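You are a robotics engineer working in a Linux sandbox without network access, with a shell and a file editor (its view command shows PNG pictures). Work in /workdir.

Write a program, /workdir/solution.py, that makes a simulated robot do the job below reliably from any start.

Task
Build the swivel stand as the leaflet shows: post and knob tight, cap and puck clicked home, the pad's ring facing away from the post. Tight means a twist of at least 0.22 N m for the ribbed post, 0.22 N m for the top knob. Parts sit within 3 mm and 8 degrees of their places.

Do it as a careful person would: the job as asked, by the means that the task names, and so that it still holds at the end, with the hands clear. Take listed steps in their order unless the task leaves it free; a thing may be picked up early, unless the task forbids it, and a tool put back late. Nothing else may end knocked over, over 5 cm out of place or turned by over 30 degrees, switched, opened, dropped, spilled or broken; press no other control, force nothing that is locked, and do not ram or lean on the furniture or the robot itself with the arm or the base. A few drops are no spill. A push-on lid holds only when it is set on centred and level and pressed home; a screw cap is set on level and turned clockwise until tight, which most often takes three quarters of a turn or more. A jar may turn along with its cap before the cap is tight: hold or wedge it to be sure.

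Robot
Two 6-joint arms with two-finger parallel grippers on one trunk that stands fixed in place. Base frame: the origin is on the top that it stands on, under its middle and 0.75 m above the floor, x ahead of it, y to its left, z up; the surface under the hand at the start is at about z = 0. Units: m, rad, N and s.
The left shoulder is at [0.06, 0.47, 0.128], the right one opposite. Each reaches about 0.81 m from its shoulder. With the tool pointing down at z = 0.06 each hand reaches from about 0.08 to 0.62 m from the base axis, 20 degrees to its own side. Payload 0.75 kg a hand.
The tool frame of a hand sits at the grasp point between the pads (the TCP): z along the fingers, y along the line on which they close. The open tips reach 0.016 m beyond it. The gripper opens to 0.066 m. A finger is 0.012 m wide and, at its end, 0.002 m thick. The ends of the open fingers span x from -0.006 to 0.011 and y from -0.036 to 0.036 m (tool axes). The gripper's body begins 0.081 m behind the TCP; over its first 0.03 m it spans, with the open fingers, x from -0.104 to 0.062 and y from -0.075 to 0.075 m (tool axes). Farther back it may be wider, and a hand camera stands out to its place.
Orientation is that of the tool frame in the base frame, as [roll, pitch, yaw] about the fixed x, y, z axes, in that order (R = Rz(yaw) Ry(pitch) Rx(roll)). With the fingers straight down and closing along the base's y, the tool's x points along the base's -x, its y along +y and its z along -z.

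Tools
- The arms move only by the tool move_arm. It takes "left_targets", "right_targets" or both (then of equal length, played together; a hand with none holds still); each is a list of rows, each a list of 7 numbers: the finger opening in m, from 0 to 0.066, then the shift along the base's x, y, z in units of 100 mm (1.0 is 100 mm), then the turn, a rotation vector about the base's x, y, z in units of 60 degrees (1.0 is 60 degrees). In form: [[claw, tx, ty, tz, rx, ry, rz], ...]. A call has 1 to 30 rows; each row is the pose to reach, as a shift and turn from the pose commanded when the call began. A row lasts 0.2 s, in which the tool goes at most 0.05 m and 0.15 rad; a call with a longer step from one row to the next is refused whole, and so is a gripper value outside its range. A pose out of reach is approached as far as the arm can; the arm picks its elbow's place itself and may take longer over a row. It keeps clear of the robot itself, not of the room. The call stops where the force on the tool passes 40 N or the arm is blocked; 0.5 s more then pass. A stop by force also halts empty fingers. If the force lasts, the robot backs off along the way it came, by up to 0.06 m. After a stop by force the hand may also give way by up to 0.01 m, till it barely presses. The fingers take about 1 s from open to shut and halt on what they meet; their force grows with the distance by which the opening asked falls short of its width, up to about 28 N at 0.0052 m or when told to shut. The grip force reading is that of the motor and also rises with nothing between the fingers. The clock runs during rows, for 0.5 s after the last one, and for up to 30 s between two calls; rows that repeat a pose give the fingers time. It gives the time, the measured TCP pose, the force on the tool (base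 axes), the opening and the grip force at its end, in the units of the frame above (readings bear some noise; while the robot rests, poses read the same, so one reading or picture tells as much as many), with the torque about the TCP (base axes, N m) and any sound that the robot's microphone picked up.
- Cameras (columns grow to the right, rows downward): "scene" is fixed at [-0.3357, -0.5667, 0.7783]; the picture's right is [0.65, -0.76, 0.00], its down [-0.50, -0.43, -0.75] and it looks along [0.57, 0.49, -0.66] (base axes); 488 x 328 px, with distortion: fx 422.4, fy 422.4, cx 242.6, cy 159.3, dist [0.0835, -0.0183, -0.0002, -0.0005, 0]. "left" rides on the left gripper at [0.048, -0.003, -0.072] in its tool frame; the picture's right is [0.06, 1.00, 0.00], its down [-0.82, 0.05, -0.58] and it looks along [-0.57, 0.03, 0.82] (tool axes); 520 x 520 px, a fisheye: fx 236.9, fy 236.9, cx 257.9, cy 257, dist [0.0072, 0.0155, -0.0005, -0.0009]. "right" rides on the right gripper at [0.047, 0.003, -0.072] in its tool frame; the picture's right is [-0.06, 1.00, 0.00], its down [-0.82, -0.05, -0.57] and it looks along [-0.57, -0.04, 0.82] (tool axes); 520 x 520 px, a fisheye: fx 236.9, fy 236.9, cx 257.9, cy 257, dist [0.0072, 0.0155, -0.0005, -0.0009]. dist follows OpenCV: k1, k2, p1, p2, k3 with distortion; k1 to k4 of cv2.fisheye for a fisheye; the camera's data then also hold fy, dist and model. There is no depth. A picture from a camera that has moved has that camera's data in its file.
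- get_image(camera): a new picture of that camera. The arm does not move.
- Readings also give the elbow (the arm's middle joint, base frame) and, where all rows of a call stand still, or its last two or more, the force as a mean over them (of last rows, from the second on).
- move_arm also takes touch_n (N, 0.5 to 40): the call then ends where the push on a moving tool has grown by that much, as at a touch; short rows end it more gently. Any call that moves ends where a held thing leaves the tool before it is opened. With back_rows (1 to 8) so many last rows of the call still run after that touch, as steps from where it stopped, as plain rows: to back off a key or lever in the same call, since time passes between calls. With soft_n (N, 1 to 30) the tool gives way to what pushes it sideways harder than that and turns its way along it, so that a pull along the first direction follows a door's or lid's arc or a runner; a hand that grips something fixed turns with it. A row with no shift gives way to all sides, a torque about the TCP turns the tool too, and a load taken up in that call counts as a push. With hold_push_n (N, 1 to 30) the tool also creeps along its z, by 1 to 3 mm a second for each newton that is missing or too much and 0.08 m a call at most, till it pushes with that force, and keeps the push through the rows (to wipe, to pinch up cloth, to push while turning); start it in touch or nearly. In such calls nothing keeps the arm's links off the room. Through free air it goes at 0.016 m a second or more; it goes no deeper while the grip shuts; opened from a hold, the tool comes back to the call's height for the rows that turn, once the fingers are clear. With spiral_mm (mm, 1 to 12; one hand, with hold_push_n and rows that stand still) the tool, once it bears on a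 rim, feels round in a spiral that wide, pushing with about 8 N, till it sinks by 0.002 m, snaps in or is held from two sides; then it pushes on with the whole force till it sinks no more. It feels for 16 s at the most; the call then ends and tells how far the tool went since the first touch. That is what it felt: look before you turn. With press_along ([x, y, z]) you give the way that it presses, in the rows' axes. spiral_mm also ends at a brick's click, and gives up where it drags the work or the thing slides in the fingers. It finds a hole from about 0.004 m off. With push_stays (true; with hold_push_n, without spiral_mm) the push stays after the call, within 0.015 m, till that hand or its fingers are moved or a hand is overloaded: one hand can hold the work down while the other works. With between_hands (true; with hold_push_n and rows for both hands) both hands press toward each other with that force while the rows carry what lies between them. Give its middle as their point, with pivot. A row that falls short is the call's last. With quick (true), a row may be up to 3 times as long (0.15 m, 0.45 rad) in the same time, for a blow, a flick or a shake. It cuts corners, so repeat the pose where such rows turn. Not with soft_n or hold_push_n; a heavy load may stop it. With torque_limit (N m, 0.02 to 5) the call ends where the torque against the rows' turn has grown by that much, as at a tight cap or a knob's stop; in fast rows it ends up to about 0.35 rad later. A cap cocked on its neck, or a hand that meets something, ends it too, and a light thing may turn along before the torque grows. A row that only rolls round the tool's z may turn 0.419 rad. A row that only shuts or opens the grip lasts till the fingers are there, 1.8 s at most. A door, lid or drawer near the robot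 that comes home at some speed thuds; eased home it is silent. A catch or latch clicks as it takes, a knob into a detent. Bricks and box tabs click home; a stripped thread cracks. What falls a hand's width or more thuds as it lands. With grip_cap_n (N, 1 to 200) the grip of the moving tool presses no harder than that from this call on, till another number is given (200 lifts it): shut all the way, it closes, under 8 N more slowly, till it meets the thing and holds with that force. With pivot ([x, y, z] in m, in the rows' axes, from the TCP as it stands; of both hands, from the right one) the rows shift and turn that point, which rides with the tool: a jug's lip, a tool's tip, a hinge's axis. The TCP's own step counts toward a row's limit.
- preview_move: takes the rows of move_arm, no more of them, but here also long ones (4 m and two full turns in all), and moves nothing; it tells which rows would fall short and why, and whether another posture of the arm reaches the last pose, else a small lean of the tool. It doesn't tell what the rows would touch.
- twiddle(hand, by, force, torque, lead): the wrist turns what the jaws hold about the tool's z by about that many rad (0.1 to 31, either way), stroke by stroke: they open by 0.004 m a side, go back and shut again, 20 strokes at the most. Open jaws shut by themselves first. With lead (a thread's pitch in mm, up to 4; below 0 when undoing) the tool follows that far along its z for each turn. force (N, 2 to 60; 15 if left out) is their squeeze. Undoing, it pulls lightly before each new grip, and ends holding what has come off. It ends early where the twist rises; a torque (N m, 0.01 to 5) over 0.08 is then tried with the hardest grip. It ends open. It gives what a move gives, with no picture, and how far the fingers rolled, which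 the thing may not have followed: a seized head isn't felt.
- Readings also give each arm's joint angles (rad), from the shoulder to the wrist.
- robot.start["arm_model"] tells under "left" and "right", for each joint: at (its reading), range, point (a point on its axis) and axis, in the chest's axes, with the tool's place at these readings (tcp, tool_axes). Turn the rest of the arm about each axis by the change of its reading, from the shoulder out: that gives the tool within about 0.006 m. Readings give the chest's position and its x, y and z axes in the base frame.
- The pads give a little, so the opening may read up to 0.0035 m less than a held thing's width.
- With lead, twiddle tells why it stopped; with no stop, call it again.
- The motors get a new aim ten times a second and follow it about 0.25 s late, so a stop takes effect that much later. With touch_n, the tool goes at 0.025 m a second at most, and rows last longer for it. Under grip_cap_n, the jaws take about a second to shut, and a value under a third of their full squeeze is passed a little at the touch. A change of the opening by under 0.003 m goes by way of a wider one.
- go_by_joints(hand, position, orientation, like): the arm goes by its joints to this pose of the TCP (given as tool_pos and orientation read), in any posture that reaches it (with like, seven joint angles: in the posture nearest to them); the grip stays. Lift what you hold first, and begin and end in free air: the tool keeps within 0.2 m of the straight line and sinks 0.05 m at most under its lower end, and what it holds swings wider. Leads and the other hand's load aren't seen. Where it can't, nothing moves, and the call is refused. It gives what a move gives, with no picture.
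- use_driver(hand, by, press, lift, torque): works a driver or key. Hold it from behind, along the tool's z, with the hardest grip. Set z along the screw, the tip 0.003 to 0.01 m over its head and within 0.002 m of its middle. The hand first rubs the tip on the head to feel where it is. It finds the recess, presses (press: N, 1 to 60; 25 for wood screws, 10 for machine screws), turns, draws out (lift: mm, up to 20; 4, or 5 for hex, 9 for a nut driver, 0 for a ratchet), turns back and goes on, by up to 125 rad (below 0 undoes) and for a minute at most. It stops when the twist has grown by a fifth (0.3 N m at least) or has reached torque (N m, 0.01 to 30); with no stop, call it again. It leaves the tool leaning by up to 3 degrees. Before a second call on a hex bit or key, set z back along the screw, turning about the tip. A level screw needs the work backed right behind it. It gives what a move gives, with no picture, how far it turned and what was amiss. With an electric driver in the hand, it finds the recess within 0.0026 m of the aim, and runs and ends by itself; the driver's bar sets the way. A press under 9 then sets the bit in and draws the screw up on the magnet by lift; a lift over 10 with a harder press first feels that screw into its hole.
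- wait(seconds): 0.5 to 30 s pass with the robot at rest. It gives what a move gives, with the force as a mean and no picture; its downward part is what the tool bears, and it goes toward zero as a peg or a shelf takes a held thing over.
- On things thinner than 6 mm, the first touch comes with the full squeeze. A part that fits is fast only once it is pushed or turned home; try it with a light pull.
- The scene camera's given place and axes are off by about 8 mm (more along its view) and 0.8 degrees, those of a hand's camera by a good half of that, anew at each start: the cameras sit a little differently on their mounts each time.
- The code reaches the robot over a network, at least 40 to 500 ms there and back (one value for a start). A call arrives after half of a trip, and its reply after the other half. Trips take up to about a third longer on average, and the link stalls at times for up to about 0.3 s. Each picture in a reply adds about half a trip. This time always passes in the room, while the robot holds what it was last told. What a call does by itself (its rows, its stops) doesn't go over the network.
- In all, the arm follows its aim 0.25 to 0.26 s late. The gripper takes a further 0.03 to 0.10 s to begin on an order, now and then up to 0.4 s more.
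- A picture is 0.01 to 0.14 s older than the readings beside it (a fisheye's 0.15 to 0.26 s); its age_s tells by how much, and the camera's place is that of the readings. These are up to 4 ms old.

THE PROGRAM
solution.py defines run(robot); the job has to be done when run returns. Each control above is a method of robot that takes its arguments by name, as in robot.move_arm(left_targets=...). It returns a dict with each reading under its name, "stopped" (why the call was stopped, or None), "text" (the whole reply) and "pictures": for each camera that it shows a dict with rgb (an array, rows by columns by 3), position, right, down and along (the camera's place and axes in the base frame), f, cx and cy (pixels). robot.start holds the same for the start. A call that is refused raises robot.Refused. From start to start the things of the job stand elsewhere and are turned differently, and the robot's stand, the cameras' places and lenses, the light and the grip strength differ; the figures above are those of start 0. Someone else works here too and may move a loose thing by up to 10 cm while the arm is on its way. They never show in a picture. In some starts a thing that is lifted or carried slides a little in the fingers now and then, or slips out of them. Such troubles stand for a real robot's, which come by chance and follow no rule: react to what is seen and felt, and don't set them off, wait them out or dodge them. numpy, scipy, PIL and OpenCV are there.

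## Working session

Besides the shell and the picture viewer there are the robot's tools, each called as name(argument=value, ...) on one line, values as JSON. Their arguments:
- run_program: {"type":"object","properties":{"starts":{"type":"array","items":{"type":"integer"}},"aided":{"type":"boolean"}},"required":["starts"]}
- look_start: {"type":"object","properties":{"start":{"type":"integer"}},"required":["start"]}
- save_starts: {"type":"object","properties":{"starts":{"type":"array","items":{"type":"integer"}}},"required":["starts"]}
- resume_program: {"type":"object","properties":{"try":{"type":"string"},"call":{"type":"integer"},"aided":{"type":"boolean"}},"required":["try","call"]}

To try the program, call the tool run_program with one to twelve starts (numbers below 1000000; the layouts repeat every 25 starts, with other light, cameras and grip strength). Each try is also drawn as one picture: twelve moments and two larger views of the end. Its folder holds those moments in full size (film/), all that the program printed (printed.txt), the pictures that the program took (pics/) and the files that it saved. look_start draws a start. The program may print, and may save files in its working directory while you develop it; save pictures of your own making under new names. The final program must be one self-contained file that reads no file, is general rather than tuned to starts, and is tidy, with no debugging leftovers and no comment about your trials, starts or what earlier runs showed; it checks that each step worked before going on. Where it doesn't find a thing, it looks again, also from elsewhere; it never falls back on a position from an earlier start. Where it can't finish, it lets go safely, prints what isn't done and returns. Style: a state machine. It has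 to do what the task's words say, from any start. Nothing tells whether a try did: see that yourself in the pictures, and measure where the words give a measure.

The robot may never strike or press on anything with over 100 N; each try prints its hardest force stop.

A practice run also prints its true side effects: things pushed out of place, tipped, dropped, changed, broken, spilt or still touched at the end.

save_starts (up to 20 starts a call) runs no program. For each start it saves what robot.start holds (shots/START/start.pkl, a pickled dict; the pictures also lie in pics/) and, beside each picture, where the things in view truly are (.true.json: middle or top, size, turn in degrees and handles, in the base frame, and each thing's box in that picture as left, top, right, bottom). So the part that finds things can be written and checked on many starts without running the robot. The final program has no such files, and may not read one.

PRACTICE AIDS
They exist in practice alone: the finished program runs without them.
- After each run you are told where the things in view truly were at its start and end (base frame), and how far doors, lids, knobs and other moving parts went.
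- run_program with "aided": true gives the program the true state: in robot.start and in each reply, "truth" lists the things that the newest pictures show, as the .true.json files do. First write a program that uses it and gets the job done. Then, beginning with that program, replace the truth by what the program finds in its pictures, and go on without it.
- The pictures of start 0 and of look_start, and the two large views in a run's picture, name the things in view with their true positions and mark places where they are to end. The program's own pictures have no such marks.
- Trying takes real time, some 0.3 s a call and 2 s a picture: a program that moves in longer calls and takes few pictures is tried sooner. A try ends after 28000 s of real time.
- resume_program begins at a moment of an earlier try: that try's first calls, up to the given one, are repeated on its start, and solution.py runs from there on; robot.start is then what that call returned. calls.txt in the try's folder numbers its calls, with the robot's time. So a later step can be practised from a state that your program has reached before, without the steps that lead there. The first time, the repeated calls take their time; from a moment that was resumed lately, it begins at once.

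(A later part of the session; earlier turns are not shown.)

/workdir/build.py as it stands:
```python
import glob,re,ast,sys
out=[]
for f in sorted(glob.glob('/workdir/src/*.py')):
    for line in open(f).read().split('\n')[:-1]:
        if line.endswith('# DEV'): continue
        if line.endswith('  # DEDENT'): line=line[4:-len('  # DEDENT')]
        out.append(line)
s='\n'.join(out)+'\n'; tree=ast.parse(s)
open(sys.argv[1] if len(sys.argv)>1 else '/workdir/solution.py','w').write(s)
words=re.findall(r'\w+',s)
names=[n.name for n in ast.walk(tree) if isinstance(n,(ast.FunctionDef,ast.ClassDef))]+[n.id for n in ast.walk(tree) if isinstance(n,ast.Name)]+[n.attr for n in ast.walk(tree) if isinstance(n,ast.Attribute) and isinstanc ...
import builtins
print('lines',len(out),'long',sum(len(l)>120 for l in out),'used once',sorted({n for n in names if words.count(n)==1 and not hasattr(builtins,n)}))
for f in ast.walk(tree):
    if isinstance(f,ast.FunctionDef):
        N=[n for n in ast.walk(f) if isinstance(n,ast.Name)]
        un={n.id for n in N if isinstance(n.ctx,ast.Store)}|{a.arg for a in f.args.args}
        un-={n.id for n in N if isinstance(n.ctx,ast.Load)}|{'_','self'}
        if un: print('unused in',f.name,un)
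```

View /workdir/tmp/a.png

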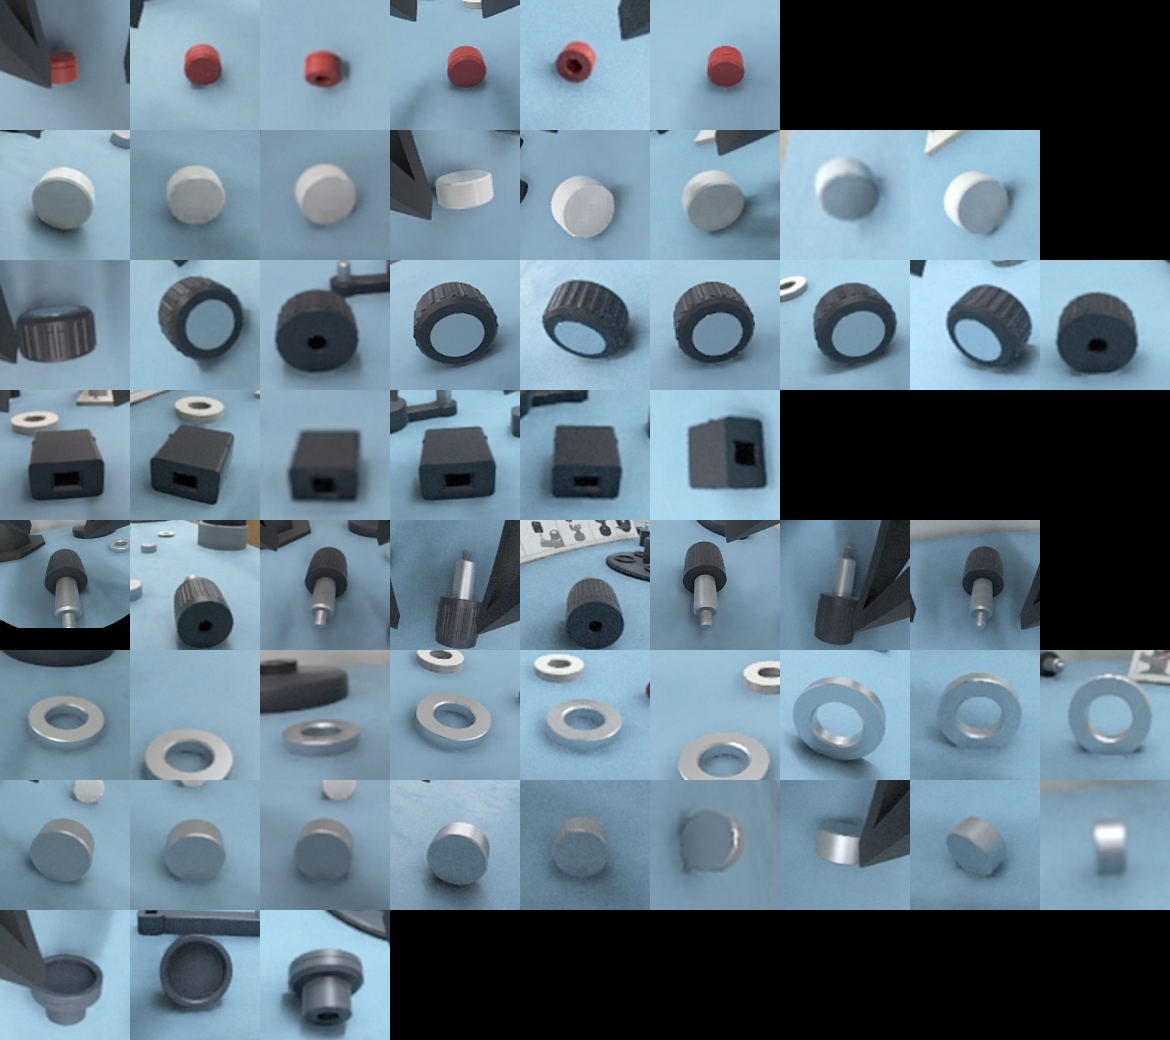

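```bash
cd /workdir && wc -l src/*.py dev.py build.py && ls tmp | head -100 && cat tmp/sol_dev.py && cat solution.py
```

```text
   155 src/a_base.py
   145 src/b_shapes.py
   284 src/c_vision.py
   246 src/d_arm.py
   242 src/e_world.py
   162 src/f_find.py
   226 src/g_plan.py
   391 src/h_task.py
   269 src/i_job.py
   134 dev.py
    19 build.py
  2273 total
W2.pkl
a.png
ba.py
ba2.py
built.py
c.py
coll.py
dbg1.py
dbg2.py
e1.py
e10.py
e11.py
e2.py
e3.py
e4.py
e5.py
e6.py
e7.py
e8.py
e9.py
ed.py
ev.py
f.py
f1.py
f2.py
f3.py
fing.py
fit2.py
h.py
j.py
k.py
km.py
lay.py
lf.py
m1.txt
m2.txt
m3.py
mem.log
mk.py
mock.py
mock2.py
mounts.pkl
n.sh
near.py
o.py
pk.py
q.py
r1.py
rp.pkl
rp.py
s1.py
s10.py
s11.py
s12.py
s13.py
s2.py
s3.py
s4.py
s5.py
s6.py
s7.py
s8.py
s9.py
see.py
sheet.py
sl.py
slide.py
sol_dev.py
src_021
src_022
src_023
sv
t.py
tab.py
v.py
w.py
why.py
x.py
x2.py
import sys; sys.path.insert(0,'/workdir')
import dev
from dev import *
T0=time.time(); COUNT=[0]; plain=dev.note
class Enough(Exception): pass
def counted(*a):
    plain(*a); COUNT[0]+=a[0]=='SETBACK'
    if COUNT[0]>9 or time.time()-T0>100*60: raise Enough
dev.note=counted
def run(robot):
    robot=Rec(robot); ROBOT[:]=[robot]; J=Job(robot)
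    try: J.work(J.survey)
    except Enough: print('enough',J.step and J.step.name)
    print('next',J.step and J.step.name,'sounds',''.join(s[0] for s in J.sounds),'setbacks',COUNT[0],'min',round((time.time()-T0)/60))
import sys; sys.path.insert(0,'/workdir')
import dev
from dev import *
def tipped(body,T,spin):
    R=T[:3,:3]@ry(80*DEG)@rz(spin*DEG); p=surface_points(body.solids)@R.T
    return pose(T[:3,3]*[1,1,0]-np.r_[(p.max(0)+p.min(0))[:2]/2,p[:,2].min()],R)
def experiment(J,kinds):
    J.site=np.array([.21,-.01,0])
    for kind,spin in kinds:
        try:
            body=J.part(kind); m=None
            for places in itertools.islice(J.free_places(body,J.arms),8):
                m=J.plan_move(body,[tipped(body,T,spin) for T in places])
                if m: break
            if not m: note('EXP no move',kind); continue
            J.move=m; J.take()
            a=m.arm; J.park(J.mate(a)); goal=J.best_goal(a,body,m.goals,HOVER)
            J.travel(a,shifted(goal@inverse(body.local),0.02*UP)); J.world.loosen(body,2*SLIP); J.look(a)
            a.go(shifted(goal@inverse(body.local),-2.5*MM*UP),pace=0.25,free=False); a.press(0)
            J.release(a,body,None,body.T); body.missed=True; J.locate=lambda *a: False
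            J.look(a); note('EXP',kind,spin,true_of(kind,body.T[:3,3])); J.park(a)
            for a in J.arms:
                if J.watch(a,body.T[:3,3],3*body.T[:3,1 if not spin else 0],[Body("hand",HAND_SOLIDS,J.mate(a).T)]):
                    J.look(a); note('EXP side',kind); J.park(a)
        except Setback as e:
            note('SETBACK',e)
            for a in J.arms: J.get_clear(a)
KINDS=[('cap',0),('puck',0),('knob',0),('socket',90),('cradle',0),('post',0),('trim',0),('slug',0)]
def run(robot):
    robot=Rec(robot); ROBOT[:]=[robot]; J=Job(robot); J.survey(); J.tell_ring()(); experiment(J,KINDS)
    for arm in J.arms:
        for view in VIEWS:
            J.travel(arm,hand_pose(arm.hand,*view),OPEN); J.look(arm)
        J.park(arm)
    del J.locate; checkpoint(J,'end')
```

```bash
cd /workdir && cat src/a_base.py src/b_shapes.py
```

```text
import itertools
import re
from dataclasses import dataclass, field, replace
from functools import cached_property, lru_cache

import cv2
import numpy as np
from scipy.optimize import linear_sum_assignment
from scipy.spatial.transform import Rotation

MM = 1e-3
DEG = np.pi / 180
HANDS = ("left", "right")
OPEN = 0.066
UP = np.array([0.0, 0.0, 1.0])
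DOWN = np.diag([-1.0, 1.0, -1.0])


# ---------------------------------------------------------------- poses

def rx(a):
    c, s = np.cos(a), np.sin(a)
    return np.array([[1.0, 0, 0], [0, c, -s], [0, s, c]])


def ry(a):
    c, s = np.cos(a), np.sin(a)
    return np.array([[c, 0, s], [0, 1.0, 0], [-s, 0, c]])


def rz(a):
    c, s = np.cos(a), np.sin(a)
    return np.array([[c, -s, 0], [s, c, 0], [0, 0, 1.0]])


def turn(vector):
    return cv2.Rodrigues(np.array(vector, float))[0]


def turn_vector(R):
    return Rotation.from_matrix(R).as_rotvec()


def pose(p=(0, 0, 0), R=None):
    T = np.eye(4)
    T[:3, 3] = p
    if R is not None:
        T[:3, :3] = R
    return T


def inverse(T):
    return pose(-T[:3, 3] @ T[:3, :3], T[:3, :3].T)


def apply(T, points):
    return np.asarray(points) @ T[:3, :3].T + T[:3, 3]


def shifted(T, shift):
    return pose(T[:3, 3] + shift, T[:3, :3])


def nudged(T, twist):
    """T shifted by twist[:3] and turned about its own origin by twist[3:], in base axes."""
    return pose(T[:3, 3] + twist[:3], turn(twist[3:]) @ T[:3, :3])


def twist_between(A, B):
    """The twist that nudges A onto B."""
    return np.r_[B[:3, 3] - A[:3, 3], turn_vector(B[:3, :3] @ A[:3, :3].T)]


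def skew(v):
    return np.array([[0.0, -v[2], v[1]], [v[2], 0, -v[0]], [-v[1], v[0], 0]])


def adjoint(T):
    """Turns a twist in the frame T into one about the base's origin."""
    A = np.kron(np.eye(2), T[:3, :3])
    A[:3, 3:] = skew(T[:3, 3]) @ T[:3, :3]
    return A


def yaw_of(T):
    return np.arctan2(T[1, 0] - T[0, 1], T[0, 0] + T[1, 1])


def standing(T):
    """The upright pose on the table under T."""
    return pose(T[:3, 3] * [1, 1, 0], rz(yaw_of(T)))


def tilt_of(T):
    return np.arccos(min(1.0, abs(T[2, 2])))


def wrap(a, period=2 * np.pi):
    return (a + period / 2) % period - period / 2


def norm(v):
    return np.sqrt((np.asarray(v) ** 2).sum(-1))


def unit(v):
    return v / np.maximum(norm(v), 1e-12)[..., None]


def cross(a, b):
    return a[..., [1, 2, 0]] * b[..., [2, 0, 1]] - a[..., [2, 0, 1]] * b[..., [1, 2, 0]]


# ---------------------------------------------------------------- kinematics

SIDE = {"left": -1.0, "right": 1.0}
SHOULDER = {"left": np.array([0.06, 0.47, 0.128]), "right": np.array([0.06, -0.47, 0.128])}
UPPER_ARM, FOREARM, WRIST_TO_TCP, ELBOW_SET = 0.30588, 0.3, 0.19974, 0.1959
JOINT_MIN = np.array([-2.9, -1.7, 0.42, -1.5, 0.4, -2.97])
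JOINT_MAX = np.array([2.9, 1.17, 3.02, 1.5, 2.14, 2.97])


def joint_axes(hand, q):
    """The tool pose, and each joint's axis and a point on it."""
    s, shoulder = SIDE[hand], SHOULDER[hand]
    waist = rz(s * q[0])
    elbow = shoulder + (waist @ ry(q[1] + ELBOW_SET))[:, 2] * UPPER_ARM
    forearm = waist @ ry(q[1] + q[2]) @ rz(s * q[3])
    wrist = elbow + forearm[:, 2] * FOREARM
    R = forearm @ ry(q[4]) @ rz(s * q[5])
    axes = np.array([s * UP, waist[:, 1], waist[:, 1], s * forearm[:, 2], forearm[:, 1], s * R[:, 2]])
    return pose(wrist + R[:, 2] * WRIST_TO_TCP, R), axes, np.array([shoulder] * 2 + [elbow] + [wrist] * 3)


def forward(hand, q):
    return joint_axes(hand, q)[0]


def jacobian(hand, q):
    T, axes, points = joint_axes(hand, q)
    return np.vstack([cross(axes, T[:3, 3] - points).T, axes.T])


def joints_for(hand, T):
    """Elbow-up joint angles; the elbow is straight where T is too far away."""
    s = SIDE[hand]
    wrist = T[:3, 3] - T[:3, 2] * WRIST_TO_TCP - SHOULDER[hand]
    heading = np.arctan2(wrist[1], wrist[0])
    span = np.clip(norm(wrist), 0.02, UPPER_ARM + FOREARM - 1e-6)
    slope = np.arctan2(norm(wrist[:2]), wrist[2])
    upper = slope - np.arccos((UPPER_ARM ** 2 + span ** 2 - FOREARM ** 2) / (2 * UPPER_ARM * span)) - ELBOW_SET
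    fore = slope + np.arccos((FOREARM ** 2 + span ** 2 - UPPER_ARM ** 2) / (2 * FOREARM * span))
    M = (rz(heading) @ ry(fore)).T @ T[:3, :3]
    return np.array([s * heading, upper, fore - upper, s * np.arctan2(M[1, 2], M[0, 2]),
                     np.arccos(np.clip(M[2, 2], -1, 1)), s * np.arctan2(M[2, 1], -M[2, 0])])


# ---------------------------------------------------------------- shapes of the parts

TABLE, DARK, DARK_SIDE, WHITE, WHITE_SIDE, STEEL, STEEL_SIDE, RED, RED_SIDE, CREAM, CREAM_SIDE = range(11)
# Colours relative to that of the table top.
COLOURS = np.array([[0.85, 0.85, 0.85], [0.45, 0.32, 0.27], [0.15, 0.13, 0.12], [1.9, 1.35, 1.1],
                    [1.0, 0.75, 0.6], [1.25, 0.89, 0.74], [0.7, 0.65, 0.62], [1.4, 0.25, 0.2],
                    [0.7, 0.15, 0.13], [1.6, 1.1, 0.85], [1.2, 0.85, 0.7]])
OCTAGON = np.array([[1, 0], [0, 1], [0.70711, 0.70711], [0.70711, -0.70711]])


@dataclass(eq=False)
class Solid:
    """A rounded rectangle (a circle if half equals corner) drawn out along z, maybe with a hole."""
    half: np.ndarray
    corner: float
    low: float
    high: float
    paint: int
    frame: np.ndarray
    hole: "Solid" = None
    outlines: str = "top foot sides"

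    def moved(self, T):
        return replace(self, frame=T @ self.frame, hole=self.hole and self.hole.moved(T))

    def span(self, origin, rays):
        """Where rays (own frame) enter and leave, and whether they enter by an end face."""
        rays = np.where(abs(rays) < 1e-9, 1e-9, rays)
        a, b = (self.low - origin[2]) / rays[:, 2], (self.high - origin[2]) / rays[:, 2]
        if self.half.max() <= self.corner:
            square = rays[:, 0] ** 2 + rays[:, 1] ** 2
            middle = -(rays[:, :2] @ origin[:2]) / square
            under = middle ** 2 - (origin[:2] @ origin[:2] - self.corner ** 2) / square
            chord = np.sign(under) * np.sqrt(abs(under))
            near, far = middle - chord, middle + chord
        else:
            reach = abs(OCTAGON) @ (self.half - self.corner) + self.corner
            speed = rays[:, :2] @ OCTAGON.T + 1e-12
            middle, chord = -(OCTAGON @ origin[:2]) / speed, reach / abs(speed)
            near, far = (middle - chord).max(1), (middle + chord).min(1)
        ends = np.minimum(a, b)
        return np.maximum(near, ends), np.minimum(far, np.maximum(a, b)), ends > near

    def cast(self, origin, rays):
        """Depth (inf for a miss) and paint of the first surface that each ray meets."""
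        near, far, on_end = self.span(origin, rays)
        if self.hole:
            enter, leave, _ = self.hole.span(origin, rays)
            inside = (enter <= near + 1e-7) & (leave > near)
            on_floor = origin[2] + leave * rays[:, 2] < self.hole.low + 1e-6
            near, on_end = np.where(inside, leave + 1e-7, near), np.where(inside, on_floor, on_end)
        return np.where((near < far) & (near > 0), near, np.inf), np.where(on_end, self.paint, self.paint + 1)

    def distance(self, points):
        """Distance of points (own frame) from the surface, below zero inside."""
        d = abs(points[:, :2]) - (self.half - self.corner)
        side = norm(np.maximum(d, 0)) + np.minimum(d.max(1), 0) - self.corner
        end = np.maximum(self.low - points[:, 2], points[:, 2] - self.high)
        return np.hypot(np.maximum(side, 0), np.maximum(end, 0)) + np.minimum(np.maximum(side, end), 0)

    def rim(self, step):
        """Points round the outline as (corner x, corner y, angle of the normal)."""
        if self.half.max() <= self.corner:
            count = int(np.clip(2 * np.pi * self.corner / step, 12, 110))
            return np.c_[np.zeros((count, 2)), np.arange(count) * 2 * np.pi / count]
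        rows = []
        for k, (x, y) in enumerate(((1, 0), (0, 1), (-1, 0), (0, -1))):
            count = int(np.clip(2 * self.half[1 - k % 2] / step, 3, 30))
            rows += [(x or t, y or t, k * np.pi / 2) for t in (2 * np.arange(count) + 1) / count - 1]
        return np.array(rows)

    def marks(self, eye, step):
        """Points on the outlines seen from eye, as rim() plus (share of the height, is upright)."""
        rim, rows = self.rim(step), [np.zeros((0, 5))]
        for name, level in (("foot", 0.0), ("top", 1.0)):
            if name in self.outlines:
                rows.append(np.c_[rim, np.full(len(rim), level), np.zeros(len(rim))])
        if "sides" in self.outlines:
            signs = np.array([[1, 1], [-1, 1], [-1, -1], [1, -1]])
            towards = signs * (self.half - self.corner) - eye[:2]
            ahead = np.arctan2(-eye[1], -eye[0])
            bearing = wrap(np.arctan2(towards[:, 1], towards[:, 0]) - ahead)
            spread = np.arcsin(np.minimum(1, self.corner / norm(towards)))
            count = int(np.clip((self.high - self.low) * norm(eye[:2]) / norm(eye) / step, 1, 16))
            for side in (1, -1):
                k = np.argmax(side * bearing + spread)
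                angle = ahead + bearing[k] + side * (spread[k] + np.pi / 2)
                rows.append(np.array([(*signs[k], angle, (i + 0.5) / count, 1) for i in range(count)]))
        return np.vstack(rows)

    def points(self, marks):
        """Places and tangents of marks in the part's frame."""
        c, s = np.cos(marks[:, 2]), np.sin(marks[:, 2])
        places = np.c_[marks[:, :2] * (self.half - self.corner) + self.corner * np.c_[c, s],
                       self.low + marks[:, 3] * (self.high - self.low)]
        tangents = np.where(marks[:, 4:] > 0, UP, np.c_[-s, c, 0 * c])
        return apply(self.frame, places), tangents @ self.frame[:3, :3].T


def box(half, corner, low, high, paint, at=(0, 0), yaw=0, hole=None, outlines="top foot sides", frame=None):
    """A solid from sizes in mm and degrees; hole is (half, corner, floor)."""
    frame = pose((at[0] * MM, at[1] * MM, 0), rz(yaw * DEG)) if frame is None else frame
    if hole:
        hole = box(*hole, high, paint, frame=frame, outlines="top foot" if hole[2] <= 0 else "top")
    return Solid(np.array(half) * MM, corner * MM, low * MM, high * MM, paint, frame, hole, outlines)


def disc(radius, low, high, paint, bore=None, floor=None, **more):
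    hole = bore and ((bore, bore), bore, low if floor is None else floor)
    return box((radius, radius), radius, low, high, paint, hole=hole, **more)


POCKETS = [38.2 * rz(a * DEG)[:2, 0] for a in (45, 135, 225, 315)]
ROUND_PIN, SQUARE_PIN, LINK_PIN = np.array([36.0, 42.0]), np.array([44.3, -36.0]), np.array([-89.3, 0.0])
SHAPES = {
    "plate": [disc(65.9, 0, 4.2, DARK), disc(61.5, 4.2, 7.6, DARK, outlines="top"),
              disc(10.7, 7.6, 44.8, DARK), disc(3.2, 44.8, 59.4, STEEL)]
             + [disc(16.3, 7.6, 10.8, DARK, bore=15.1, at=at, outlines="top") for at in POCKETS],
    "slug": [disc(13.65, 0.2, 13, STEEL)],
    "cover": [disc(65.4, 0, 19.6, DARK), disc(20.0, 24, 33.8, DARK, bore=11.5, outlines="top")],
    "trim": [disc(21.0, 0.5, 7.2, STEEL, bore=11.4)],
    "post": [disc(19.4, 0, 39.5, DARK), disc(8.8, 39.5, 71.6, STEEL), disc(3.3, 71.6, 85.4, STEEL)],
    "glide": [disc(19.5, 0.2, 7.25, WHITE, bore=9.35)],
    "collar": [disc(23.8, 0, 17.25, DARK, bore=9.35), disc(4.0, 9.1, 21.8, STEEL, at=ROUND_PIN),
               box((4.9, 4.9), 0.5, 9.1, 24, STEEL, at=SQUARE_PIN), disc(2.7, 24, 32.5, STEEL, at=SQUARE_PIN)]
              + [disc(10.9, 0, 9.1, DARK, at=at) for at in (ROUND_PIN, SQUARE_PIN)]
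              + [box((17, 7.9), 0, 0, 9.1, DARK, at=0.65 * at, yaw=np.arctan2(at[1], at[0]) / DEG)
                 for at in (ROUND_PIN, SQUARE_PIN)],
    "knob": [disc(19.0, 0, 17.3, DARK), disc(12.15, 17, 19.75, STEEL, outlines="top")],
    "cradle": [disc(17.85, 16.9, 25.2, DARK, bore=14.0, floor=21.5), disc(10.5, 0, 16.9, DARK)],
    "link": [box((10.7, 10.6), 7.8, 0, 15.3, DARK, hole=((5.15, 5.15), 0, 0)),
             box((44.5, 8.65), 1, 0.4, 15.1, DARK, at=(-54.8, 0)),
             box((4.5, 4.4), 0.5, 15.1, 26, STEEL, at=LINK_PIN)],
    "puck": [disc(13.9, 0, 11.3, WHITE)],
    "cap": [disc(8.8, 0, 10.1, RED)],
    "socket": [box((15.9, 9.95), 3.3, 0, 35.75, DARK, hole=((6.85, 4.9), 0, 14))],
    "pad": [box((42.2, 50.4), 9.5, -3.75, 3.75, DARK, frame=pose((0, 0, 0.0722), rx(np.pi / 2))),
            disc(23.3, 3.7, 3.9, WHITE, bore=19.4, frame=pose((0, 0, 0.076), rx(np.pi / 2)), outlines="top"),
            box((4.9, 3.1), 0, 10, 22, DARK), box((3.3, 1.2), 0, 0.4, 10, DARK)],
    "holder": [box((49.5, 21.5), 0, 0, 3, CREAM), box((32, 8.5), 0, 3, 27, CREAM, outlines="")],
    "leaflet": [box((94, 210), 0, 0, 3, CREAM),
                box((2, 210), 0, 0, 303, CREAM, frame=pose((-0.09, 0, 0), ry(28.5 * DEG)), outlines="")],
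}
```

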